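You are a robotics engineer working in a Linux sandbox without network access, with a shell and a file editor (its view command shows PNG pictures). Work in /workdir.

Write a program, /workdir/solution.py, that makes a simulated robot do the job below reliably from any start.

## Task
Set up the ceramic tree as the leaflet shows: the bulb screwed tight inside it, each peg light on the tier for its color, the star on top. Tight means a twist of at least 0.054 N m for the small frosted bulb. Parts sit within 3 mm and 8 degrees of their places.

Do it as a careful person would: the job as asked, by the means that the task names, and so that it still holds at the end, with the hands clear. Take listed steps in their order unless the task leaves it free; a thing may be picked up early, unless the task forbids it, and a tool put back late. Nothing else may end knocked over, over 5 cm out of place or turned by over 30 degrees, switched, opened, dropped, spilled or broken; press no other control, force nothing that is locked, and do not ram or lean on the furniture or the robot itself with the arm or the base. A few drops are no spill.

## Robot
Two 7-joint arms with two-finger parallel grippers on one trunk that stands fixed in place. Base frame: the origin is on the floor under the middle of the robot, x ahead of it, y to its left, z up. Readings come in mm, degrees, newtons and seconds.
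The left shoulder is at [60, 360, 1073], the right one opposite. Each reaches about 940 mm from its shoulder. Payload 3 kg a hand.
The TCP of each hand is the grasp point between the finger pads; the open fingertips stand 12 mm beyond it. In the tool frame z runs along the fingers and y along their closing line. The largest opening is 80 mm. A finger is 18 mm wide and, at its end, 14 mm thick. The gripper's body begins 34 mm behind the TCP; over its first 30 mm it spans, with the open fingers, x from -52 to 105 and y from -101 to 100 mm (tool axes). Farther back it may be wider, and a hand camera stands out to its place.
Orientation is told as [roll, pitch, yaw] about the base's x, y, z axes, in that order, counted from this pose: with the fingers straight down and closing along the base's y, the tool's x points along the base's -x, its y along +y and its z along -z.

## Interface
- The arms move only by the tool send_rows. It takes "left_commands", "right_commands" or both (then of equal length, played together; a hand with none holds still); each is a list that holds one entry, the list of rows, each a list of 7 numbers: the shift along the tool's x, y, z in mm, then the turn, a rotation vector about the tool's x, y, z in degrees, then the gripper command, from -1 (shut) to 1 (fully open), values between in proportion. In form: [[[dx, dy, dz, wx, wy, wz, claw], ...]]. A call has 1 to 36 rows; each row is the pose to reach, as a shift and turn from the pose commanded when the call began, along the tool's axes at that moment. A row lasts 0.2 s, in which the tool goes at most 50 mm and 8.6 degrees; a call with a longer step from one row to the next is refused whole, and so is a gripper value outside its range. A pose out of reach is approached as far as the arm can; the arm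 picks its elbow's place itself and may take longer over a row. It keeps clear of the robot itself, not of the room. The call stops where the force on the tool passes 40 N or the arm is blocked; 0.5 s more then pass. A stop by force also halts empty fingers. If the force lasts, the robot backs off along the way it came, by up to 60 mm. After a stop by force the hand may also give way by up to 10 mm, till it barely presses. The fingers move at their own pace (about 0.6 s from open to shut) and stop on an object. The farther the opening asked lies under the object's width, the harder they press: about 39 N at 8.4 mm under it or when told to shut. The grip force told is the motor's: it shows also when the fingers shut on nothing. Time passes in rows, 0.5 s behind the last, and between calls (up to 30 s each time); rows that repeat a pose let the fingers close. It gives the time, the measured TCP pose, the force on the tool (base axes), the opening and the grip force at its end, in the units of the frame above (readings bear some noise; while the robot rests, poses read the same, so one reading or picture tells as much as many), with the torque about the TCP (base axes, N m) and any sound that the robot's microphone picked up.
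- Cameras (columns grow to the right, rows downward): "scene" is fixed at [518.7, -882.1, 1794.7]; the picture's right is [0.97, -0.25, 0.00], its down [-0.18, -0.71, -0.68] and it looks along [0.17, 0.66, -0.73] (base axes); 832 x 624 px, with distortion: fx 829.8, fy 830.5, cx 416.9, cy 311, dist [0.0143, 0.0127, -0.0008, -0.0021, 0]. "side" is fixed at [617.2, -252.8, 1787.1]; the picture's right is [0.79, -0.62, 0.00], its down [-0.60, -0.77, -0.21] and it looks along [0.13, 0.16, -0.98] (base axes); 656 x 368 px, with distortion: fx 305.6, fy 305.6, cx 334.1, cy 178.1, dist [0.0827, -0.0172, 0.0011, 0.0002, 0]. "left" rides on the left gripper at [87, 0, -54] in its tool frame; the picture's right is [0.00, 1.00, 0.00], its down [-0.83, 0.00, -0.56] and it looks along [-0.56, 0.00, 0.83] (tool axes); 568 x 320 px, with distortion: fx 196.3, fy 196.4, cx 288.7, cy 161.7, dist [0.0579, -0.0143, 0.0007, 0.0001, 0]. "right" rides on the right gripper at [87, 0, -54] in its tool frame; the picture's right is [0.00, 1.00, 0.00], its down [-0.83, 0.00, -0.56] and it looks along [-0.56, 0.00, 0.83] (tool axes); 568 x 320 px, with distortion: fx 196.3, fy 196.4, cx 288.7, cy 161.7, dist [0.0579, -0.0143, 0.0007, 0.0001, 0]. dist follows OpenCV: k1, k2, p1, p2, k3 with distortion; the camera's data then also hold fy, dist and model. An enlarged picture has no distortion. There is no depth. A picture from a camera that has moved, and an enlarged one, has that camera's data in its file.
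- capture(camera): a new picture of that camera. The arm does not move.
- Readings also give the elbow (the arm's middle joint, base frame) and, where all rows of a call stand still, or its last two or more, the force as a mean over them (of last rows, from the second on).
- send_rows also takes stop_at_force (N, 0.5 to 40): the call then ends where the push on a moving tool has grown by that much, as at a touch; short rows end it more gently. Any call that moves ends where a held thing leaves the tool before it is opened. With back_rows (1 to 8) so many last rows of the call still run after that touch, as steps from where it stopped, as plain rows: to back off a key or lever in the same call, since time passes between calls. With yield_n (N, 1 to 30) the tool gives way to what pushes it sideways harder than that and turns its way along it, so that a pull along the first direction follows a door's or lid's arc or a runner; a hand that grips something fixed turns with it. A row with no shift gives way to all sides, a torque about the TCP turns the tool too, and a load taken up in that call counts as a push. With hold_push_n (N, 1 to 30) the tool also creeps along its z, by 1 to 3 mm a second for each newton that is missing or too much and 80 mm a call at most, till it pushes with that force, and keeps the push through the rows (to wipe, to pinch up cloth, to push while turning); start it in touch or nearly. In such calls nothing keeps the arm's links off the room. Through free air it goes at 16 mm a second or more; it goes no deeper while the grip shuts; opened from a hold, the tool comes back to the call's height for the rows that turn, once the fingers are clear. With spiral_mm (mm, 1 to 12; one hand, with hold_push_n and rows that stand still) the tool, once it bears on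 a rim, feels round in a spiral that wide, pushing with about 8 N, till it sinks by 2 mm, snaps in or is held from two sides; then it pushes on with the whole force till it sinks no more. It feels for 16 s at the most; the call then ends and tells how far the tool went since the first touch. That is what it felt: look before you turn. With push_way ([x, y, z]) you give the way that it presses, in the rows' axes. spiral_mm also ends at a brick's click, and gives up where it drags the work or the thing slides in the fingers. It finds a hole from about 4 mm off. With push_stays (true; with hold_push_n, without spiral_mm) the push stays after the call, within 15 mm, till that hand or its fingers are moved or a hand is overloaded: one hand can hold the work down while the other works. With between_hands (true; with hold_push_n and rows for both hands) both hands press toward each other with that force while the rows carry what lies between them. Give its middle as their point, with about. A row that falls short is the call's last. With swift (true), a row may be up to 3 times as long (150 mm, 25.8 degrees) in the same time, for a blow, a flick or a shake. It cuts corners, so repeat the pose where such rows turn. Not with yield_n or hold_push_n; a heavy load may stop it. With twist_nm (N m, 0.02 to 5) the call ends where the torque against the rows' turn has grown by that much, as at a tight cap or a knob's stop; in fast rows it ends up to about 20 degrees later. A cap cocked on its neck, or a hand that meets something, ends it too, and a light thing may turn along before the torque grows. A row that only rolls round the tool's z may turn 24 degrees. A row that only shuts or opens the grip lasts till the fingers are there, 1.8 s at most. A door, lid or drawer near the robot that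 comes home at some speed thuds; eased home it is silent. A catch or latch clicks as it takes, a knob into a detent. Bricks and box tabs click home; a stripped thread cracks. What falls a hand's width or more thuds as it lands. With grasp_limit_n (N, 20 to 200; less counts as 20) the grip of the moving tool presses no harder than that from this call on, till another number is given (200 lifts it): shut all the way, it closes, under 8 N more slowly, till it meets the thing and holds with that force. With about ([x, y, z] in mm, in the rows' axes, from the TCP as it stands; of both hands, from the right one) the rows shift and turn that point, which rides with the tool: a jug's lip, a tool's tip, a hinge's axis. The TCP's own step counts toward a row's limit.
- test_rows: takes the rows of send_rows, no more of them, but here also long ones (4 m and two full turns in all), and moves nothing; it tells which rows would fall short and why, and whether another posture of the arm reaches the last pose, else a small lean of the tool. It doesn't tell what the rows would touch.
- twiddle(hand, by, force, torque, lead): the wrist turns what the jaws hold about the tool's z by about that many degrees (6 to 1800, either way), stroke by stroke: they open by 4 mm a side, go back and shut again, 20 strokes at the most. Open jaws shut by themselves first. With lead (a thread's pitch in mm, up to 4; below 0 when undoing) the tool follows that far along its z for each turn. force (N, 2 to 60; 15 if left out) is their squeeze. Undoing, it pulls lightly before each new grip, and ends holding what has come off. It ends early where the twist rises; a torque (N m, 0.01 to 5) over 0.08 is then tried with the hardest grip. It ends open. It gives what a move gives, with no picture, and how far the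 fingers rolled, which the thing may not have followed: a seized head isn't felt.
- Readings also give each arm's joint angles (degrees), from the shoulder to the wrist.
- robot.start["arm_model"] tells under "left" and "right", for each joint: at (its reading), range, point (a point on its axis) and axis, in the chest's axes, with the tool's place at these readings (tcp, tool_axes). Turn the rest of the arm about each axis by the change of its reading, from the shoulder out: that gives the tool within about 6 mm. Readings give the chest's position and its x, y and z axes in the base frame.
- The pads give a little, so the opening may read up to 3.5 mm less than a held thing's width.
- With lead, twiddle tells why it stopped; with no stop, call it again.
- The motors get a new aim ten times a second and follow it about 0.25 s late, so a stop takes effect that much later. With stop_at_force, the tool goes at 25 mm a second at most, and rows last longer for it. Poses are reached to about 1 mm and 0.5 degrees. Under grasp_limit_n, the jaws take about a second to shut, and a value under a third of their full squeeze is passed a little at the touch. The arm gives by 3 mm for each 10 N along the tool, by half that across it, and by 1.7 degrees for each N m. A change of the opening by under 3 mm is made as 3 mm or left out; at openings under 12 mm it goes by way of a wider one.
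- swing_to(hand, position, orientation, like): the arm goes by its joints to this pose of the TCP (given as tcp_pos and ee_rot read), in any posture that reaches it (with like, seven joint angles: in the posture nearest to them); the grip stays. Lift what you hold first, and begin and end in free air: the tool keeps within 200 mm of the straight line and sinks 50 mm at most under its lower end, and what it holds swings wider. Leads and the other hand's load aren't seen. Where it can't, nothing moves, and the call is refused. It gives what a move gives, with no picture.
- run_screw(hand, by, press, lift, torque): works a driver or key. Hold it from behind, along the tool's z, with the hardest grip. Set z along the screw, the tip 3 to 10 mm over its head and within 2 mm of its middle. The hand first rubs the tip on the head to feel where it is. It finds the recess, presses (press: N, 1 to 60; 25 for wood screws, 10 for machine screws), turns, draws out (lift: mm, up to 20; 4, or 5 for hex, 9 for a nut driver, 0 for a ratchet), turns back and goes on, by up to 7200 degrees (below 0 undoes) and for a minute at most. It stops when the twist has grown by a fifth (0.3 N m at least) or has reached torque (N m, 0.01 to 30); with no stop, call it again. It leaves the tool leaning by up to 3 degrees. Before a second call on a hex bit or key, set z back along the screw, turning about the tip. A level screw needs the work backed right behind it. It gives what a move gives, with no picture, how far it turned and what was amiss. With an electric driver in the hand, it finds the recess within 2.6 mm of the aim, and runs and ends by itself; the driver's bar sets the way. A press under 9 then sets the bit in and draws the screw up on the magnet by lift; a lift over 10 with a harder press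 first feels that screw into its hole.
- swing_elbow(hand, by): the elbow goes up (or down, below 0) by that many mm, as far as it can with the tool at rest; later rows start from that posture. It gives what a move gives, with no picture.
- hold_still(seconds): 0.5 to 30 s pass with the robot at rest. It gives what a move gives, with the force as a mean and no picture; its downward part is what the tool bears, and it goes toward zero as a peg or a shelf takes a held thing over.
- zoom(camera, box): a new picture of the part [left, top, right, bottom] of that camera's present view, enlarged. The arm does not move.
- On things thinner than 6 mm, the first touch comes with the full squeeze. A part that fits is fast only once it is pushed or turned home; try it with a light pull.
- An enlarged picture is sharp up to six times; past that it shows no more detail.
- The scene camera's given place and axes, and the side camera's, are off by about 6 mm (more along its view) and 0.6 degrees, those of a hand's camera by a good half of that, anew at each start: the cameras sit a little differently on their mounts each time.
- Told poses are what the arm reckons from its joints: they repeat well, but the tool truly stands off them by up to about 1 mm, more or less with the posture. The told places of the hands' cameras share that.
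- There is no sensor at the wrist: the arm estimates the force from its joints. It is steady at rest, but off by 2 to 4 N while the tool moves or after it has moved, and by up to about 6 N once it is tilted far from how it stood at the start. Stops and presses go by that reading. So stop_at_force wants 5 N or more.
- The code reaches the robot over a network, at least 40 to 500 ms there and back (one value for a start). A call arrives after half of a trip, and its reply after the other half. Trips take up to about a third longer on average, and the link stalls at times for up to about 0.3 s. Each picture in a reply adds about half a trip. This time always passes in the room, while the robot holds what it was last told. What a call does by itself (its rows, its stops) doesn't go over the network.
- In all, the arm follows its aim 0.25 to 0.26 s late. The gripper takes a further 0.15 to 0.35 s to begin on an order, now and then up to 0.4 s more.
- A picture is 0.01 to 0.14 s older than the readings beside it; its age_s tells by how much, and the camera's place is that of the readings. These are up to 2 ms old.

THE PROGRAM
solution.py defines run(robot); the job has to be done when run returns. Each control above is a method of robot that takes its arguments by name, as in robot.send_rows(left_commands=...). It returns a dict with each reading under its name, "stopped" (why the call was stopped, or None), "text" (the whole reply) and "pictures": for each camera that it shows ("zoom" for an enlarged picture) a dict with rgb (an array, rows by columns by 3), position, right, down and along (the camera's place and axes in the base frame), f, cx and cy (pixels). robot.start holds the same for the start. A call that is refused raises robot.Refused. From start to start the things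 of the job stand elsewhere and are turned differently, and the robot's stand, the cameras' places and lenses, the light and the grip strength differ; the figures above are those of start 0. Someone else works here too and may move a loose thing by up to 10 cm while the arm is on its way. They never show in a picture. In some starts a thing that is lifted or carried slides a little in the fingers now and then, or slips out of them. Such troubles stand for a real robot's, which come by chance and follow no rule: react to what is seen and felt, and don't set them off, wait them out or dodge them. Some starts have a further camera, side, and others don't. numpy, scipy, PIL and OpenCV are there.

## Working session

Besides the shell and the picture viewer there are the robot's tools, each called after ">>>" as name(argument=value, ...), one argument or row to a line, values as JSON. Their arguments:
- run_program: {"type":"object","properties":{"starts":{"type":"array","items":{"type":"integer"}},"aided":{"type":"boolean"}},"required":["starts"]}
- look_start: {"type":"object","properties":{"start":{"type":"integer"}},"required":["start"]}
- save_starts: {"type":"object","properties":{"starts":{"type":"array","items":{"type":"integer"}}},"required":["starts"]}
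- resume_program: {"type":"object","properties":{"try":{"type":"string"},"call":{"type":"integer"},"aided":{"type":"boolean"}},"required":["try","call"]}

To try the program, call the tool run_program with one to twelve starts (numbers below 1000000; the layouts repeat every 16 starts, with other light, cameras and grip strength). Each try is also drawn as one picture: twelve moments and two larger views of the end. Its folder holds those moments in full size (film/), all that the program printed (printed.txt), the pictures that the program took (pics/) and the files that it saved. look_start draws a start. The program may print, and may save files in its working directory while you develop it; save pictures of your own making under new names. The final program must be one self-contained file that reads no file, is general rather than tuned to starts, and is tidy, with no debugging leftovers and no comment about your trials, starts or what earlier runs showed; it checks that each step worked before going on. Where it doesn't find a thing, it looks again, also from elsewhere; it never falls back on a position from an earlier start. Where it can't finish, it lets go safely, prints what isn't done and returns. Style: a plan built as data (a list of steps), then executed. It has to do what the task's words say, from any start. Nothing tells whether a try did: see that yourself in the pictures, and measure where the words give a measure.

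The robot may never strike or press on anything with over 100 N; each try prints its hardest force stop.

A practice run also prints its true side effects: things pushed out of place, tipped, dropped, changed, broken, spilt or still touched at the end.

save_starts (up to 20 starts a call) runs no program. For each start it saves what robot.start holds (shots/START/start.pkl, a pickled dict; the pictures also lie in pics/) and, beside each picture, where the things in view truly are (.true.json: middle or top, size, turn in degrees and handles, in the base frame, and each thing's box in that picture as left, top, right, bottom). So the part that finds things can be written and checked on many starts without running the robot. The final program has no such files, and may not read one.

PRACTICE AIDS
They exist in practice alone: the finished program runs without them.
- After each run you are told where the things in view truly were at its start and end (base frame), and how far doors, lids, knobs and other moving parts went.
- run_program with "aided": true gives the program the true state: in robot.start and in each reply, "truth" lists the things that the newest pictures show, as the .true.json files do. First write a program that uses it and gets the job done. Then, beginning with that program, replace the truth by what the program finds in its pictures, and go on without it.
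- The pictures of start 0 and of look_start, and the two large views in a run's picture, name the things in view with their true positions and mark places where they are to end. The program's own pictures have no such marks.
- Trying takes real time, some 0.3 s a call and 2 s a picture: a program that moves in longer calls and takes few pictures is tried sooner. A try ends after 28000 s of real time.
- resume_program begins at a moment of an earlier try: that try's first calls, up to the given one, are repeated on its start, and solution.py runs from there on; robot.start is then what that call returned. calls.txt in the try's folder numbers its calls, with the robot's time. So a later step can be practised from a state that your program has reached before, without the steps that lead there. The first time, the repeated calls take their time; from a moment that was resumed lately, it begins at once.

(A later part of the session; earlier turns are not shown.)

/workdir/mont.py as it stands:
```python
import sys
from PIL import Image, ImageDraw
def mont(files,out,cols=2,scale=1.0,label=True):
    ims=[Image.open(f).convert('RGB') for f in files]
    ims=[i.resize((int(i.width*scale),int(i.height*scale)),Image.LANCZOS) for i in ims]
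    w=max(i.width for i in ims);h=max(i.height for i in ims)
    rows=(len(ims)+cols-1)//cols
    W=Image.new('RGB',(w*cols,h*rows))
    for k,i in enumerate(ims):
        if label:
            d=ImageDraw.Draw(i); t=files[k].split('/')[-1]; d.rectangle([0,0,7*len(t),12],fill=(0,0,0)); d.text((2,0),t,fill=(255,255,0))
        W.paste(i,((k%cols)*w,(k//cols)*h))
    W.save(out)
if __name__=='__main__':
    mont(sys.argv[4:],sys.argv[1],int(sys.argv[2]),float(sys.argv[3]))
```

```bash
cd /workdir; cat tr.sh; cat rv.py | head -60; for d in runs/018*; do echo == $d; grep -E "WORLD|TROUBLE|END|REPLAN" $d/dbg.txt | cut -c1-230; done
```

```text
#!/bin/bash
# show context of troubles
for d in "$@"; do echo "== $d"; grep -B${B:-4} TROUBLE $d/dbg.txt | cut -c1-${W:-210}; tail -1 $d/dbg.txt; done
"""offline replay of views saved by dbg.py"""
import sys,time,pickle,glob,json,os
exec(''.join(open(f).read() for f in sorted(glob.glob('src/*.py'))))
from PIL import Image,ImageDraw
from mont import mont
np.set_printoptions(precision=1,suppress=True,linewidth=190)
def kind(n):
    k=[c for c in('red','yellow','blue','stand','star','bulb') if c in n];return k[0] if k else 'tree'
HH={'stand':24,'tree':98.5,'star':29.5,'bulb':26.5}
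class Run:
    def __init__(s,r):
        s.dir=glob.glob(f'runs/{r}*')[0] if not os.path.isdir(f'runs/{r}') else f'runs/{r}';s.d=pickle.load(open(s.dir+'/dbg.pkl','rb'));s.e={e['n']:e for e in s.d['views']}
        s.files=dict(zip(s.e,sorted(glob.glob(s.dir+'/pics/*_zoom.png'),key=lambda f:int(os.path.basename(f).split('_')[0]))))
    def view(s,n):
        e=s.e[n];f=s.files[n];j=json.load(open(f[:-3]+'json'));rgb=np.array(Image.open(f).convert('RGB'))
        v=View(dict(rgb=rgb,f=j.get('f',j.get('fx')),cx=j['cx'],cy=j['cy']),e['camera'],e['tool'],e['gain'],e['opening'],e['load']);v.raw=rgb;v.n=n;v.e=e;return v
    def parts(s,n):
        L=s.e[n]['parts'];P=[Part(k,p) for k,p,b in L]
        for p,(_,_,b) in zip(P,L): p.base=None if b is None else P[b]
        return P
    def ground(s):
        g=Ground.__new__(Ground);g.__dict__.update(s.d['ground']);B=[]
        for b in g.boards: x=Board.__new__(Board);x.__dict__.update(b);B.append(x)
        g.boards=B;return g
    def err(s,n,k,pose):
        c=carry(pose,HH.get(k,19.5)*UP);T=[t for t in s.e[n]['truth'] if kind(t['name'])==k]
        if not T: return None
        t=min(T,key=lambda t:norm(c-t['centre']));return c-t['centre']
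def show(v,name,edges=(),hulls=(),S=1,pts=()):
    im=Image.fromarray(v.raw);im=im.resize((int(im.width*S),int(im.height*S)),Image.LANCZOS);d=ImageDraw.Draw(im)
    for c,P,n in edges:
        for p in v.project(P): d.point(tuple((p+.5)*S),fill=(255,0,255))
    for P in hulls:
        H=cv2.convexHull(v.project(P).astype(np.float32))[:,0];d.polygon([tuple((p+.5)*S) for p in H],outline=(0,255,255))
    for P in pts:
        p=(v.project(np.array(P))+.5)*S;d.ellipse([*(p-1.5),*(p+1.5)],fill=(0,255,0))
    d.text((3,3),str(v.n),fill=(255,255,0));im.save(f'tmp/{name}.png');return f'tmp/{name}.png'
def sheet(files,cols=2,out='tmp/m.png'):
    I=[Image.open(f) for f in files];w,h=max(i.width for i in I),max(i.height for i in I);M=Image.new('RGB',(w*cols,h*-(-len(I)//cols)))
    for k,i in enumerate(I): M.paste(i,(k%cols*w,k//cols*h))
    M.save(out)
if __name__=='__main__':
    R=Run(sys.argv[1]);N=list(map(int,sys.argv[2].split(',')));S=float(sys.argv[3]) if len(sys.argv)>3 else 1
    sheet([show(R.view(n),f'v{n}',S=S,hulls=hulls_of([p for p in R.parts(n) if p.kind in sys.argv[4].split(',')]) if len(sys.argv)>4 else ()) for n in N],2 if S>.6 else 3)
== runs/018_start1600
[ 160  304.9]   WORLD small frosted bulb [717. 437. 762.] -> [710. 443. 761.] tcp dist 10
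[ 162  306.9] TROUBLE run:2069 | <lambda>:2044 | mount:1951 | clear:1933 | <genexpr>:1933 | park:1855 | transfer:1835 | place:1852 | locate:1655 the bulb part is not where it was
[ 250  467.8]   WORLD small frosted bulb [674.  45. 824.] -> [665.  76. 803.] tcp dist 37
[ 256  477.1] TROUBLE run:2069 | <lambda>:2044 | mount:1945 | <genexpr>:1945 | transfer:1835 | place:1850 | confirm:1808 the bulb part is not in its seat
[ 312  605.6]   WORLD small frosted bulb [665.  76. 803.] -> [649.  67. 804.] tcp dist 32
[ 313  611.0]   WORLD small frosted bulb [649.  67. 804.] -> [683.  78. 803.] tcp dist 33
[ 314  613.5]   WORLD small frosted bulb [683.  78. 803.] -> [678.  72. 795.] tcp dist 33
[ 315  619.1]   WORLD small frosted bulb [678.  72. 795.] -> [664.  75. 795.] tcp dist 33
[ 317  622.8]   WORLD small frosted bulb [664.  75. 795.] -> [659.  72. 795.] tcp dist 32
[ 318  628.2]   WORLD small frosted bulb [659.  72. 795.] -> [673.  79. 796.] tcp dist 31
[ 319  630.5]   WORLD small frosted bulb [673.  79. 796.] -> [669.  92. 798.] tcp dist 42
[ 319  630.5]   WORLD white tree stand [671.  52. 775.] -> [667.  63. 774.] tcp dist 38
[ 320  632.5]   WORLD small frosted bulb [669.  92. 798.] -> [671.  85. 795.] tcp dist 100
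[ 327  648.2] TROUBLE run:2069 | screw_bulb:1979 | g:2153 | bulb_excess:1990 the bulb is not in the socket
[ 383  770.7]   WORLD small frosted bulb [671.  85. 795.] -> [684.  78. 795.] tcp dist 28
[ 385  778.9]   WORLD small frosted bulb [684.  78. 795.] -> [647.  77. 795.] tcp dist 33
[ 388  788.2]   WORLD small frosted bulb [650.  78. 795.] -> [659.  85. 795.] tcp dist 29
[ 389  790.9]   WORLD small frosted bulb [659.  85. 795.] -> [652.  94. 797.] tcp dist 39
[ 389  790.9]   WORLD white tree stand [667.  63. 774.] -> [663.  68. 774.] tcp dist 38
[ 390  796.5]   WORLD small frosted bulb [652.  94. 797.] -> [647.  86. 795.] tcp dist 38
[ 394  808.5]   WORLD small frosted bulb [647.  86. 795.] -> [637.  91. 795.] tcp dist 46
[ 394  808.5]   WORLD white tree stand [663.  68. 774.] -> [656.  73. 774.] tcp dist 41
[ 395  810.5]   WORLD small frosted bulb [637.  91. 795.] -> [641.  88. 795.] tcp dist 100
[ 400  819.1] TROUBLE run:2069 | screw_bulb:1979 | g:2153 | bulb_excess:1990 the bulb is not in the socket
[ 472  966.1]   WORLD small frosted bulb [656.  68. 796.] -> [658.  73. 795.] tcp dist 31
[ 473  969.0]   WORLD small frosted bulb [658.  73. 795.] -> [655.  87. 796.] tcp dist 45
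[ 473  969.0]   WORLD white tree stand [669.  52. 775.] -> [666.  63. 774.] tcp dist 41
[ 474  974.6]   WORLD small frosted bulb [655.  87. 796.] -> [635.  80. 797.] tcp dist 49
[ 474  974.6]   WORLD white tree stand [666.  63. 774.] -> [661.  65. 774.] tcp dist 43
[ 479  992.0]   WORLD small frosted bulb [635.  80. 797.] -> [626.  71. 797.] tcp dist 54
[ 479  992.0]   WORLD white tree stand [661.  65. 774.] -> [655.  66. 774.] tcp dist 48
[ 482 1001.1]   WORLD small frosted bulb [626.  71. 797.] -> [692.  95. 797.] tcp dist 49
[ 482 1001.1]   WORLD white tree stand [655.  66. 774.] -> [689.  66. 774.] tcp dist 37
[ 483 1003.3]   WORLD small frosted bulb [692.  95. 797.] -> [697.  87. 796.] tcp dist 45
[ 483 1003.3]   WORLD white tree stand [689.  66. 774.] -> [692.  60. 774.] tcp dist 38
[ 489 1015.7] TROUBLE run:2069 | screw_bulb:1979 | g:2153 | bulb_excess:1990 the bulb is not in the socket
[ 561 1172.5]   WORLD small frosted bulb [671.  78. 797.] -> [673.  93. 797.] tcp dist 47
[ 561 1172.5]   WORLD white tree stand [670.  49. 774.] -> [671.  64. 774.] tcp dist 40
[ 562 1178.2]   WORLD small frosted bulb [673.  93. 797.] -> [653.  91. 797.] tcp dist 49
[ 574 1206.8] TROUBLE run:2069 | screw_bulb:1979 | g:2153 | bulb_excess:1990 the bulb is not in the socket
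[ 621 1316.4] TROUBLE run:2069 | bring_stand:1915 | transfer:1831 | pick:2141 | reach_for:1718 | move:2147 | move:985 the right arm was held up
[ 655 1387.6]   WORLD small frosted bulb [653.  91. 797.] -> [657.  91. 796.] tcp dist 30
[ 684 1450.0]   WORLD small frosted bulb [657.  77. 797.] -> [654.  30. 796.] tcp dist 34
[ 688 1461.1]   WORLD small frosted bulb [654.  30. 796.] -> [647.  16. 797.] tcp dist 46
[ 688 1461.1]   WORLD white tree stand [671.  52. 774.] -> [662.  41. 774.] tcp dist 39
[ 689 1463.1]   WORLD small frosted bulb [647.  16. 797.] -> [653.  19. 796.] tcp dist 100
[ 696 1479.0] TROUBLE run:2069 | screw_bulb:1979 | g:2153 | bulb_excess:1990 the bulb is not in the socket
[ 750 1598.2]   WORLD small frosted bulb [653.  19. 796.] -> [650.  16. 796.] tcp dist 32
[ 752 1606.5]   WORLD small frosted bulb [650.  16. 796.] -> [685.  23. 796.] tcp dist 34
[ 756 1618.6]   WORLD small frosted bulb [685.  23. 796.] -> [700.  15. 796.] tcp dist 47
[ 756 1618.6]   WORLD white tree stand [662.  41. 774.] -> [676.  31. 774.] tcp dist 40
[ 757 1624.2]   WORLD small frosted bulb [700.  15. 796.] -> [703.  20. 796.] tcp dist 49
[ 767 1646.0] TROUBLE run:2069 | screw_bulb:1979 | g:2153 | bulb_excess:1990 the bulb is not in the socket
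[ 814 1753.9] TROUBLE run:2069 | bring_stand:1915 | transfer:1831 | pick:2141 | reach_for:1718 | move:2147 | move:985 the left arm was held up
[ 848 1832.9] TROUBLE run:2069 | bring_stand:1915 | transfer:1831 | pick:2141 | reach_for:1718 | move:2147 | move:985 the left arm was held up
[ 883 1917.9] TROUBLE run:2069 | bring_stand:1915 | transfer:1831 | pick:2141 | reach_for:1718 | move:2147 | move:985 the right arm was held up
[ 884 1919.3]   WORLD small frosted bulb [705.  22. 796.] -> [708.  40. 796.] tcp dist 30
[ 919 2004.7] TROUBLE run:2069 | bring_stand:1915 | transfer:1831 | pick:2141 | reach_for:1718 | move:2147 | move:985 the right arm was held up
[ 920 2006.2]   WORLD small frosted bulb [708.  40. 796.] -> [710.  32. 796.] tcp dist 29
[ 922 2014.6] END real 1635s cpu 166s
== runs/018_start1603
[  72  137.5]   WORLD small frosted bulb [616. 197. 761.] -> [614. 202. 761.] tcp dist 20
[  74  140.6]   WORLD small frosted bulb [614. 202. 761.] -> [611. 207. 767.] tcp dist 22
[  74  140.6]   WORLD gold tree star [619. 281. 791.] -> [619. 286. 791.] tcp dist 103
[  81  156.4]   WORLD small frosted bulb [ 720. -281.  764.] -> [ 712. -271.  761.] tcp dist 26
[  83  158.4] TROUBLE run:2069 | <lambda>:2044 | mount:1951 | clear:1933 | <genexpr>:1933 | park:1855 | transfer:1835 | place:1852 | locate:1655 the bulb part is not where it was
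[ 141  256.4]   WORLD small frosted bulb [699. 114. 825.] -> [700. 110. 818.] tcp dist 10
[ 152  337.1]   WORLD small frosted bulb [700. 110. 818.] -> [699. 111. 811.] tcp dist 8
[ 158  356.2]   WORLD white tree stand [700. 110. 776.] -> [703. 114. 774.] tcp dist 39
[ 158  356.2]   WORLD small frosted bulb [699. 111. 811.] -> [703. 114. 811.] tcp dist 6
[ 210  440.9] TROUBLE run:2069 | <lambda>:2044 | mount:1945 | <genexpr>:1945 | transfer:1835 | place:1850 | confirm:1808 the red part is not in its seat
[ 444  808.3]   WORLD red peg light [677. 187. 831.] -> [674. 185. 833.] tcp dist 86
[ 445  810.3]   WORLD red peg light [674. 185. 833.] -> [677. 187. 831.] tcp dist 82
[ 454  818.4]   WORLD red peg light [626. 110. 831.] -> [625. 106. 831.] tcp dist 134
[ 454  818.4]   WORLD red peg light [764. 164. 830.] -> [762. 163. 834.] tcp dist 74
[ 455  820.4]   WORLD red peg light [673. 184. 835.] -> [676. 185. 831.] tcp dist 82
[ 457  822.0]   WORLD red peg light [676. 185. 831.] -> [673. 183. 835.] tcp dist 82
[ 457  822.0]   WORLD red peg light [764. 162. 831.] -> [762. 161. 836.] tcp dist 71
[ 457  822.0] TROUBLE run:2069 | <lambda>:2044 | mount:1945 | <genexpr>:1945 | transfer:1835 | place:1846 | insert:1778 the yellow part does not go into its hole
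[ 458  827.4]   WORLD red peg light [673. 183. 835.] -> [675. 186. 830.] tcp dist 137
[ 458  827.4]   WORLD red peg light [762. 161. 836.] -> [764. 163. 830.] tcp dist 132
[ 458  827.4]   WORLD green ceramic tree [700. 110. 884.] -> [703. 114. 882.] tcp dist 106
[ 614 1100.6] END real 1200s cpu 30s
== runs/018_start1605
[  38   74.1]   WORLD red peg light [872. -47. 769.] -> [880. -27. 757.] tcp dist 56
[  39   76.5]   WORLD red peg light [880. -27. 757.] -> [883. -19. 756.] tcp dist 63
[  42   82.9] TROUBLE run:2069 | bring_stand:1915 | <genexpr>:1915 | park:1855 | transfer:1835 | place:1844 | set_down:1750 | bring_over:1736 | check_load:1665 the red part has slid in the fingers
[  88  196.6]   WORLD red peg light [ 759. -280.  773.] -> [ 759. -281.  769.] tcp dist 13
[ 118  249.6] TROUBLE run:2069 | bring_stand:1915 | <genexpr>:1915 | park:1855 | transfer:1835 | place:1844 | set_down:1750 | bring_over:1736 | check_load:1665 the yellow part has slid in the fingers
[ 177  365.8] TROUBLE run:2069 | bring_stand:1915 | <genexpr>:1915 | park:1855 | transfer:1835 | place:1844 | set_down:1750 | bring_over:1736 | check_load:1665 the yellow part has slid in the fingers
[ 257  528.6] TROUBLE run:2069 | <lambda>:2044 | mount:1951 | clear:1933 | <genexpr>:1933 | park:1855 | transfer:1835 | place:1844 | set_down:1752 | hold_over:1742 there is no room to set the bulb part down as it is held
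[ 260  540.0]   WORLD green ceramic tree [781. 360. 857.] -> [783. 353. 860.] tcp dist 133
[ 261  542.7]   WORLD small frosted bulb [791. 249. 777.] -> [801. 252. 762.] tcp dist 22
[ 262  544.5]   WORLD green ceramic tree [783. 353. 860.] -> [780. 361. 857.] tcp dist 126
[ 303  633.1] TROUBLE run:2069 | <lambda>:2044 | mount:1951 | clear:1933 | <genexpr>:1933 | park:1855 | transfer:1835 | place:1844 | set_down:1752 | hold_over:1742 there is no room to set the bulb part down as it is held
[ 307  648.0]   WORLD small frosted bulb [807. 244. 764.] -> [811. 247. 762.] tcp dist 13
[ 346  735.4] TROUBLE run:2069 | <lambda>:2044 | mount:1951 | clear:1933 | <genexpr>:1933 | park:1855 | transfer:1835 | place:1844 | set_down:1750 | bring_over:1736 | check_load:1665 the bulb part has slid in the fingers
[ 422  898.5]   WORLD small frosted bulb [768. 107. 826.] -> [769. 109. 818.] tcp dist 14
[ 431  922.1] TROUBLE run:2069 | <lambda>:2044 | mount:1945 | <genexpr>:1945 | transfer:1835 | place:1850 | confirm:1808 the bulb part is not in its seat
[ 473 1068.7]   WORLD small frosted bulb [769. 109. 818.] -> [769. 109. 811.] tcp dist 8
[ 549 1228.5] TROUBLE run:2069 | <lambda>:2044 | mount:1945 | <genexpr>:1945 | transfer:1835 | place:1850 | confirm:1808 the red part is not in its seat
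[ 596 1309.2] TROUBLE run:2069 | <lambda>:2044 | mount:1945 | <genexpr>:1945 | transfer:1835 | place:1850 | confirm:1808 the red part is not in its seat
[ 655 1410.2] TROUBLE run:2069 | <lambda>:2044 | mount:1948 | transfer:1835 | place:1850 | confirm:1808 the tree part is not in its seat
[ 696 1471.8] TROUBLE run:2069 | <lambda>:2044 | mount:1951 | clear:1935 the red part can't be picked up
[ 717 1512.3] TROUBLE run:2069 | <lambda>:2044 | mount:1951 | clear:1935 the red part can't be picked up
[ 738 1553.1] TROUBLE run:2069 | <lambda>:2044 | mount:1951 | clear:1935 the red part can't be picked up
[ 759 1594.3] TROUBLE run:2069 | <lambda>:2044 | mount:1951 | clear:1935 the red part can't be picked up
[ 780 1636.2] TROUBLE run:2069 | <lambda>:2044 | mount:1951 | clear:1935 the red part can't be picked up
[ 802 1679.2] TROUBLE run:2069 | <lambda>:2044 | mount:1951 | clear:1935 the red part can't be picked up
[ 823 1720.7] TROUBLE run:2069 | <lambda>:2044 | mount:1951 | clear:1935 the red part can't be picked up
[ 844 1763.2] TROUBLE run:2069 | <lambda>:2044 | mount:1951 | clear:1935 the red part can't be picked up
[ 865 1805.1] TROUBLE run:2069 | <lambda>:2044 | mount:1951 | clear:1935 the red part can't be picked up
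[ 886 1846.7] TROUBLE run:2069 | <lambda>:2044 | mount:1951 | clear:1935 the red part can't be picked up
[ 908 1889.8] TROUBLE run:2069 | <lambda>:2044 | mount:1951 | clear:1935 the red part can't be picked up
[ 912 1904.4] END real 1608s cpu 176s
== runs/018_start1606
[  80  156.9]   WORLD small frosted bulb [619. 424. 761.] -> [632. 428. 761.] tcp dist 15
[ 105  202.2]   WORLD small frosted bulb [742.  29. 822.] -> [741.  31. 818.] tcp dist 8
[ 113  292.9]   WORLD small frosted bulb [741.  31. 818.] -> [741.  34. 811.] tcp dist 9
[ 119  313.4]   WORLD small frosted bulb [741.  34. 811.] -> [740.  29. 811.] tcp dist 4
[ 171  406.9] TROUBLE run:2069 | <lambda>:2044 | mount:1945 | <genexpr>:1945 | transfer:1835 | place:1850 | confirm:1808 the red part is not in its seat
[ 296  628.9] TROUBLE run:2069 | <lambda>:2044 | mount:1945 | <genexpr>:1945 | transfer:1835 | place:1850 | confirm:1808 the red part is not in its seat
[ 469  935.0] TROUBLE run:2069 | <lambda>:2044 | mount:1945 | <genexpr>:1945 | transfer:1835 | place:1846 | insert:1760 | bring_over:1735 | travel:1557 | move:2147 | move:983 the blue part slipped out of the fingers
[ 506 1005.1]   WORLD red peg light [808.  68. 832.] -> [806.  71. 830.] tcp dist 147
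[ 541 1072.7] TROUBLE run:2069 | <lambda>:2044 | mount:1945 | <genexpr>:1945 | transfer:1833 | pick:1731 | move:2147 | move:985 the right arm was held up
[ 609 1202.6]   WORLD gold tree star [ 738.   31. 1002.] -> [740.  29. 999.] tcp dist 12
[ 621 1231.9] END real 1245s cpu 36s
== runs/018_start1607
[  33   66.4]   WORLD small frosted bulb [707.  73. 761.] -> [644.  76. 761.] tcp dist 71
[  34   66.4] TROUBLE run:2069 | bring_stand:1914 | clear:1933 | <genexpr>:1933 | park:1855 | transfer:1831 | pick:2141 | reach_for:1715 | locate:1655 the bulb part is not where it was
[ 116  225.9]   WORLD small frosted bulb [732.  82. 825.] -> [729.  80. 818.] tcp dist 10
[ 124  299.4]   WORLD small frosted bulb [729.  80. 818.] -> [728.  80. 811.] tcp dist 10
[ 168  398.4] TROUBLE run:2069 | <lambda>:2044 | mount:1945 | <genexpr>:1945 | transfer:1831 | pick:2141 | reach_for:1715 | locate:1655 the red part is not where it was
[ 522  995.3] TROUBLE run:2069 | <lambda>:2044 | mount:1945 | <genexpr>:1945 | transfer:1835 | place:1850 | confirm:1808 the star part is not in its seat
[ 563 1081.6] END real 1093s cpu 31s
== runs/018_start1612
[  99  175.4]   WORLD small frosted bulb [772.  77. 823.] -> [770.  80. 818.] tcp dist 7
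[ 107  248.7]   WORLD small frosted bulb [770.  80. 818.] -> [770.  78. 811.] tcp dist 4
[ 165  357.5] TROUBLE run:2069 | <lambda>:2044 | mount:1945 | <genexpr>:1945 | transfer:1835 | place:1850 | confirm:1808 the red part is not in its seat
[ 235  477.5] TROUBLE run:2069 | <lambda>:2044 | mount:1945 | <genexpr>:1945 | transfer:1833 | pick:1726 the fingers missed the red part
[ 275  549.8] TROUBLE run:2069 | <lambda>:2044 | mount:1945 | <genexpr>:1945 | transfer:1835 | place:1850 | confirm:1808 the red part is not in its seat
[ 301  598.9]   WORLD green ceramic tree [770.  78. 883.] -> [767.  71. 886.] tcp dist 86
[ 304  600.5] TROUBLE run:2069 | <lambda>:2044 | mount:1945 | <genexpr>:1945 | transfer:1835 | place:1846 | insert:1762 | locate:1655 the tree part is not where it was
[ 307  607.8]   WORLD green ceramic tree [767.  71. 886.] -> [781. 104. 888.] tcp dist 68
[ 308  611.8]   WORLD green ceramic tree [781. 104. 888.] -> [683. 244. 809.] tcp dist 216
[ 344  682.3] TROUBLE run:2069 | <lambda>:2044 | mount:1950 | <genexpr>:1950 | unblock:1865 | <genexpr>:1865 | park:1855 | transfer:1831 | pick:2141 | reach_for:1715 | locate:1655 the red part is not where it was
[ 378  748.4] TROUBLE run:2069 | <lambda>:2044 | mount:1950 | <genexpr>:1950 | unblock:1865 | <genexpr>:1865 | park:1855 | transfer:1831 | pick:2141 | reach_for:1715 | locate:1655 the red part is not where it was
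[ 413  816.0] TROUBLE run:2069 | <lambda>:2044 | mount:1950 | <genexpr>:1950 | unblock:1865 | <genexpr>:1865 | park:1855 | transfer:1831 | pick:2141 | reach_for:1715 | locate:1655 the red part is not where it was
[ 447  882.2] TROUBLE run:2069 | <lambda>:2044 | mount:1950 | <genexpr>:1950 | unblock:1865 | <genexpr>:1865 | park:1855 | transfer:1831 | pick:2141 | reach_for:1715 | locate:1655 the red part is not where it was
[ 482  949.6] TROUBLE run:2069 | <lambda>:2044 | mount:1950 | <genexpr>:1950 | unblock:1865 | <genexpr>:1865 | park:1855 | transfer:1831 | pick:2141 | reach_for:1715 | locate:1655 the red part is not where it was
[ 516 1015.4] TROUBLE run:2069 | <lambda>:2044 | mount:1950 | <genexpr>:1950 | unblock:1865 | <genexpr>:1865 | park:1855 | transfer:1831 | pick:2141 | reach_for:1715 | locate:1655 the red part is not where it was
[ 551 1082.8] TROUBLE run:2069 | <lambda>:2044 | mount:1950 | <genexpr>:1950 | unblock:1865 | <genexpr>:1865 | park:1855 | transfer:1831 | pick:2141 | reach_for:1715 | locate:1655 the red part is not where it was
[ 585 1149.3] TROUBLE run:2069 | <lambda>:2044 | mount:1950 | <genexpr>:1950 | unblock:1865 | <genexpr>:1865 | park:1855 | transfer:1831 | pick:2141 | reach_for:1715 | locate:1655 the red part is not where it was
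[ 588 1158.3] END real 988s cpu 72s
```

```bash
cd /workdir && for x in "1603 188 211" "1606 150 172" "1612 143 166"; do set -- $x; echo == $1; awk -v a=$2 -v b=$3 '{n=substr($0,2,4)+0} n>=a&&n<=b' runs/018_start$1/dbg.txt | cut -c1-200; done
```

```text
== 1603
[ 188  410.9]   fit locate red [188] q 0.83 moved [0.4 0.4 0.4] turn [0. 0. 0.] ERR [0.3 0.8 1.8] tilt 0.0/0
[ 189  412.9]      send_rows r [651.3 -10.7 799.6] [  0.2 -26.1  74.7] w 24.2 F [ 0.3 -1.5  3. ] Tz -0.03   
[ 190  412.9]   fit locate red [188, 190] q 0.74 moved [ 0.2  1.  -0.8] turn [0. 0. 0.] ERR [0.5 1.9 1. ] tilt 0.0/0
[ 191  414.9]      send_rows r [655.6   0.4 775.8] [ -0.  -25.6  75.3] w 24.2 F [ 1.2 -3.2  3.5] Tz 0.09   
[ 192  416.0]      send_rows r [654.9   1.3 776.6] [ -0.3 -26.3  75.5] w 24.2 F [ 1.  -1.9  0.9] Tz 0.09   
[ 193  417.6]      send_rows r [655.    1.  776.5] [ -0.3 -26.3  75.1] w 10.8 F [ 0.5 -2.4  1.7] Tz 0.04 {'grasp_limit_n': 20}  
[ 194  420.0]      send_rows r [655.    1.4 823. ] [ -0.3 -26.3  75.1] w 10.8 F [-0.3 -1.4  2.4] Tz -0.05   
[ 195  422.2]      send_rows r [730.6  14.  910.5] [ -0.2 -26.3 104.4] w 10.8 F [-1.  -1.2  0.3] Tz -0.24   
[ 196  422.2]   fit check_load red [196] q 0.89 moved [ 0.3 -1.  -0.6] turn [-0.1  0.4 -0. ] ERR [-0.   1.5  0.8] tilt 0.5/1
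[ 197  422.2]   fit locate tree [197] q 0.92 moved [-1.8  1.7 -1.4] turn [0.1 0.  0.2] ERR [0.2 0.6 0.2] tilt 0.2/0 yaw -129.3/-130.0
[ 198  425.0]      send_rows r [722.7  34.7 848.7] [ -0.8 -26.7 105.1] w 10.8 F [-0.1 -3.4 -0.1] Tz -0.14   
[ 198  425.0]       miss [-1.  -0.4 -0.1]
[ 199  425.0]   fit check_load red [199] q 0.87 moved [ 0.2 -0.5  0.1] turn [ 0.7 -0.3  0.2] ERR [0.2 0.6 0.1] tilt 1.1/0
[ 199  425.0]   fit locate tree [197, 199] q 0.85 moved [-0.1  0.3 -0.5] turn [-0.1 -0.1 -0. ] ERR [ 0.1  0.9 -0.3] tilt 0.1/0 yaw -129.3/-129.0
[ 200  426.4]      send_rows r [724.1  35.5 848.1] [ -0.  -25.8 104.8] w 10.8 F [-0.2 -1.6  2.5] Tz -0.1   
[ 201  428.2]      send_rows r [723.6  35.7 840.8] [  0.  -25.7 104.8] w 10.8 F [ 1.3 -4.3  2. ] Tz 0.04   
[ 202  428.2]   fit height_over red [202] q 0.69 moved [-0.1  0.5 -0.1] turn [ 0.1 -0.1  0. ] ERR [0.2 1.  0.3] tilt 0.1/2
[ 202  428.2]   fit height_over tree [202] q 0.73 moved [ 0.5 -0.3  0.3] turn [ 0.1 -0.1 -0.3] ERR [ 0.5  0.6 -0. ] tilt 0.1/0 yaw -129.5/-130.0
[ 202  428.2]    HEIGHT_OVER 7.425
[ 203  430.0]      send_rows r [723.5  35.6 837.5] [ -0.6 -25.7 104.6] w 10.8 F [-1.6 -3.6  8.2] Tz -0.06   
[ 203  430.0]       miss [ 0.  -0.3  2.1]
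[ 204  432.3]      send_rows r [723.4  35.6 837.6] [ -0.5 -25.6 104.5] w 23.9 F [-0.6 -1.7  3.2] Tz -0.06   
[ 205  434.3]      send_rows r [728.7  12.8 884.5] [ -0.5 -25.6 104.5] w 23.9 F [-1.  -3.4  0. ] Tz -0.17   
[ 205  434.3]       miss [-0.2  0.3 -2.7]
[ 206  434.3]   fit sits_well red [206] q 1.00 moved [ 0.2 -0.2  5.1] turn [3.  0.5 1.1] ERR [0.1 1.2 1.7] tilt 3.1/0
[ 207  437.3]      send_rows r [708.8  15.6 900.7] [  0.4 -20.1  60. ] w 23.9 F [ 0.1 -2.8  3.1] Tz 0.0   
[ 209  440.9]      send_rows r [736.6  14.7 901.4] [  0.1 -19.8 119.8] w 23.9 F [ 0.4 -1.6  1.7] Tz -0.06   
[ 210  440.9]   fit sits_well red [208, 210] q 0.96 moved [ 0.1 -0.5  5.3] turn [0.3 0.2 0.4] ERR [0.  0.9 1.9] tilt 0.5/0
[ 210  440.9] TROUBLE run:2069 | <lambda>:2044 | mount:1945 | <genexpr>:1945 | transfer:1835 | place:1850 | confirm:1808 the red part is not in its seat
[ 211  442.5]      send_rows r [736.6  14.7 901.5] [  0.1 -19.8 119.8] w 23.9 F [ 0.5 -1.6  1.7] Tz -0.06   
== 1606
[ 150  376.6]      send_rows r [ 750.7 -106.5  798.7] [ -0.3 -26.1  60.2] w 23.6 F [-0.7 -0.3  0.4] Tz 0.12   
[ 150  376.6]       miss [-0.7  0.5 -1.2]
[ 151  376.6]   fit locate red [149, 151] q 0.61 moved [ 1.   1.7 -1.3] turn [0. 0. 0.] ERR [1.4 1.6 0.7] tilt 0.0/0
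[ 151  376.6]   fit locate red [149, 151] q 0.61 moved [ 1.   1.8 -1.3] turn [  0.3  -0.1 -30. ] ERR [1.4 1.6 0.7] tilt 0.3/0
[ 152  379.2]      send_rows r [757.6 -96.8 776.2] [ -0.2 -26.   60.2] w 23.6 F [-0.3 -0.6 -0.1] Tz 0.04   
[ 153  380.4]      send_rows r [757.6 -95.5 776.3] [  0.2 -25.7  60. ] w 23.6 F [-1.6 -0.6 -0.2] Tz -0.04   
[ 154  382.7]      send_rows r [758.4 -95.1 775.9] [  0.2 -25.7  60.1] w 11.6 F [-1.8 -0.5 -0.6] Tz -0.04 {'grasp_limit_n': 20}  
[ 155  385.3]      send_rows r [757.9 -95.  822.5] [  0.2 -25.7  60.1] w 11.6 F [ 0.  -0.9 -0.5] Tz -0.17   
[ 156  387.6]      send_rows r [705.1 -66.4 910.8] [  0.5 -25.4  57.6] w 11.6 F [-0.2  0.  -1. ] Tz -0.06   
[ 157  387.6]   fit check_load red [157] q 0.76 moved [-0.8 -1.5  0. ] turn [ 0.2 -0.2 -0.1] ERR [1.2 1.  0.7] tilt 0.3/0
[ 158  387.6]   fit locate tree [158] q 0.96 moved [ 1.6  1.  -0.7] turn [ 0.1 -0.3  0.1] ERR [1.7 0.4 0.4] tilt 0.3/0 yaw -89.1/-89.0
[ 159  391.0]      send_rows r [716.7 -48.8 849.2] [  0.2 -25.7  58.2] w 11.6 F [-1.5 -1.  -0.5] Tz -0.06   
[ 160  391.0]   fit check_load red [160] q 0.74 moved [ 0.2  0.2 -0.1] turn [ 0.3  0.  -0.1] ERR [ 0.8  0.8 -0. ] tilt 0.6/0
[ 160  391.0]   fit locate tree [158, 160] q 0.95 moved [-0.2 -0.3 -0.7] turn [-0.  -0.1 -0.1] ERR [ 1.4  0.1 -0.2] tilt 0.2/0 yaw -89.1/-89.0
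[ 161  392.8]      send_rows r [717.  -48.6 848.3] [  0.6 -25.3  58.1] w 11.6 F [-0.7 -1.   0.5] Tz -0.03   
[ 162  394.8]      send_rows r [717.  -48.8 841. ] [  0.2 -25.7  58.3] w 11.6 F [-1.3 -0.7  0.8] Tz 0.0   
[ 163  394.8]   fit height_over red [163] q 0.40 moved [ 0.2  0.1 -0. ] turn [ 0.1 -0.6 -0. ] ERR [ 0.9  0.7 -0.3] tilt 1.1/0
[ 163  394.8]   fit height_over tree [163] q 0.97 moved [-0.  -0.4  0.5] turn [ 0.2 -0.   0.2] ERR [ 1.4 -0.4  0.2] tilt 0.4/0 yaw -88.9/-89.0
[ 163  394.8]    HEIGHT_OVER 7.210
[ 164  396.9]      send_rows r [716.7 -48.4 837. ] [  0.  -25.2  58.4] w 11.6 F [-1.5  0.   2.5] Tz 0.03   
[ 164  396.9]       miss [-0.3  0.3  1. ]
[ 165  398.9]      send_rows r [716.5 -48.8 836.2] [  0.  -25.2  58.4] w 23.6 F [-1.  -0.9 -0.8] Tz -0.01   
[ 166  401.0]      send_rows r [703.9 -68.5 885.6] [  0.  -25.2  58.4] w 23.6 F [-0.4  0.  -0.6] Tz -0.03   
[ 167  401.0]   fit sits_well red [167] q 0.99 moved [-0.6 -0.2  4.3] turn [ 2.8 -2.6 -0.7] ERR [-0.2  0.3  1.6] tilt 4.0/0
[ 168  403.0]      send_rows r [704.8 -70.7 902.4] [  0.  -19.7  59.8] w 23.6 F [-0.4 -0.2  0.1] Tz -0.08   
[ 170  406.9]      send_rows r [731.5 -70.2 901. ] [ -0.2 -19.8 120.3] w 23.6 F [ 0.5 -2.  -0.8] Tz -0.02   
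[ 170  406.9]       miss [-0.6 -0.1 -1. ]
[ 171  406.9]   fit sits_well red [169, 171] q 0.91 moved [-0.7 -0.2  4.3] turn [-0.7 -0.5 -0.9] ERR [-0.3  0.4  1.6] tilt 0.7/0
[ 171  406.9] TROUBLE run:2069 | <lambda>:2044 | mount:1945 | <genexpr>:1945 | transfer:1835 | place:1850 | confirm:1808 the red part is not in its seat
[ 172  408.8]      send_rows r [731.6 -70.2 901.1] [ -0.2 -19.8 120.3] w 23.6 F [ 0.5 -2.  -0.8] Tz -0.01   
== 1612
[ 143  325.4]   fit locate red [143] q 0.85 moved [1.3 0.2 0.4] turn [0. 0. 0.] ERR [ 0.7 -1.2  1.1] tilt 0.0/0
[ 144  327.3]      send_rows r [659.4  99.  799.5] [  0.1 -26.1   0.4] w 23.2 F [-0.7  1.4  0.4] Tz -0.03   
[ 144  327.3]       miss [-0.4 -0.8  0.5]
[ 145  327.3]   fit locate red [143, 145] q 0.80 moved [ 0.1 -0.  -0. ] turn [0. 0. 0.] ERR [ 0.8 -1.2  1.1] tilt 0.0/0
[ 146  329.3]      send_rows r [669.8 100.9 775.8] [  0.  -26.   -0.1] w 23.2 F [-0.9  0.7 -0.3] Tz 0.05   
[ 147  330.3]      send_rows r [671.7  99.4 777.1] [  0.  -26.   -0.1] w 23.2 F [-0.7  1.9 -1.7] Tz -0.15   
[ 147  330.3]       miss [ 0.9 -0.4  0.5]
[ 148  332.5]      send_rows r [671.6  99.4 776.7] [  0.1 -26.1  -0.1] w 11.5 F [ 0.3  0.8 -0.6] Tz -0.2 {'grasp_limit_n': 20}  
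[ 149  334.9]      send_rows r [671.1  99.7 822.1] [  0.1 -26.   -0.1] w 11.5 F [-0.8  1.  -2.6] Tz -0.2   
[ 150  337.1]      send_rows r [676.6  40.7 912.1] [ -0.3 -25.6   8.9] w 11.5 F [-0.2  0.4 -0.6] Tz -0.11   
[ 150  337.1]       miss [0.2 0.5 1. ]
[ 151  337.1]   fit check_load red [151] q 0.81 moved [ 0.2 -0.4 -0.4] turn [-0.3 -0.2 -0.1] ERR [ 1. -1. -0.] tilt 0.7/1
[ 152  337.1]   fit locate tree [152] q 0.98 moved [ 1.8  1.1 -1.5] turn [ 0.1 -0.1 -0.3] ERR [ 2.1 -2.4 -0.7] tilt 0.3/0 yaw -138.5/-139.0
[ 153  339.8]      send_rows r [695.7  44.3 848.3] [  0.2 -26.    8.3] w 11.5 F [ 0.   1.  -0.7] Tz -0.1   
[ 154  339.8]   fit check_load red [154] q 0.73 moved [ 0.5  0.  -0.2] turn [-0.5  1.  -0.1] ERR [ 1.8 -1.4  0.1] tilt 1.2/5
[ 154  339.8]   fit locate tree [152, 154] q 0.97 moved [0.3 0.  0.1] turn [ 0.1 -0.   0.1] ERR [ 2.4 -2.4 -0.6] tilt 0.2/0 yaw -138.5/-138.0
[ 155  341.3]      send_rows r [695.3  45.2 848.5] [  0.8 -26.5   8.5] w 11.5 F [-0.5 -0.3 -0.6] Tz -0.09   
[ 156  343.1]      send_rows r [696.3  44.8 841.1] [  0.7 -27.1   8.1] w 11.5 F [-0.5  1.3  0.5] Tz -0.06   
[ 157  343.1]   fit height_over red [157] q 0.44 moved [-0.2 -0.1  0.2] turn [-0.1 -0.3 -0.1] ERR [ 1.5 -1.8 -0. ] tilt 0.3/2
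[ 157  343.1]   fit height_over tree [157] q 1.00 moved [ 0.3  0.2 -0.4] turn [-0.  -0.   0.1] ERR [ 2.7 -2.2 -1. ] tilt 0.2/0 yaw -138.4/-138.0
[ 157  343.1]    HEIGHT_OVER 7.894
[ 158  344.9]      send_rows r [695.7  45.  837.6] [  0.8 -26.9   8.6] w 11.5 F [1.7 1.3 3.3] Tz 0.12   
[ 158  344.9]       miss [0.  0.4 1.7]
[ 159  346.6]      send_rows r [694.8  44.6 835.6] [  0.8 -26.9   8.6] w 23.5 F [ 0.3  0.6 -0.5] Tz 0.14   
[ 160  348.6]      send_rows r [670.6  40.2 884.7] [  0.8 -26.9   8.5] w 23.5 F [-0.1  0.3 -0.3] Tz -0.19   
[ 161  348.6]   fit sits_well red [161] q 1.00 moved [-0.   0.   4.5] turn [-0.1 -3.  -1.9] ERR [ 0.5 -1.6  1. ] tilt 2.8/0
[ 162  353.0]      send_rows r [699.9  17.7 901.2] [  0.  -20.   89.7] w 23.5 F [ 0.6  0.3 -0.1] Tz -0.05   
[ 164  357.5]      send_rows r [672.9  45.9 901. ] [  0.  -19.8   0.5] w 23.5 F [0.1 0.1 0.4] Tz 0.01   
[ 165  357.5]   fit sits_well red [163, 165] q 0.90 moved [-0.7  0.1  4.4] turn [-0.1 -0.7  1.4] ERR [-0.1 -1.6  0.9] tilt 0.6/0
[ 165  357.5] TROUBLE run:2069 | <lambda>:2044 | mount:1945 | <genexpr>:1945 | transfer:1835 | place:1850 | confirm:1808 the red part is not in its seat
[ 166  359.1]      send_rows r [672.9  45.9 901. ] [  0.  -19.8   0.6] w 23.5 F [0.  0.  0.4] Tz 0.02   
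```

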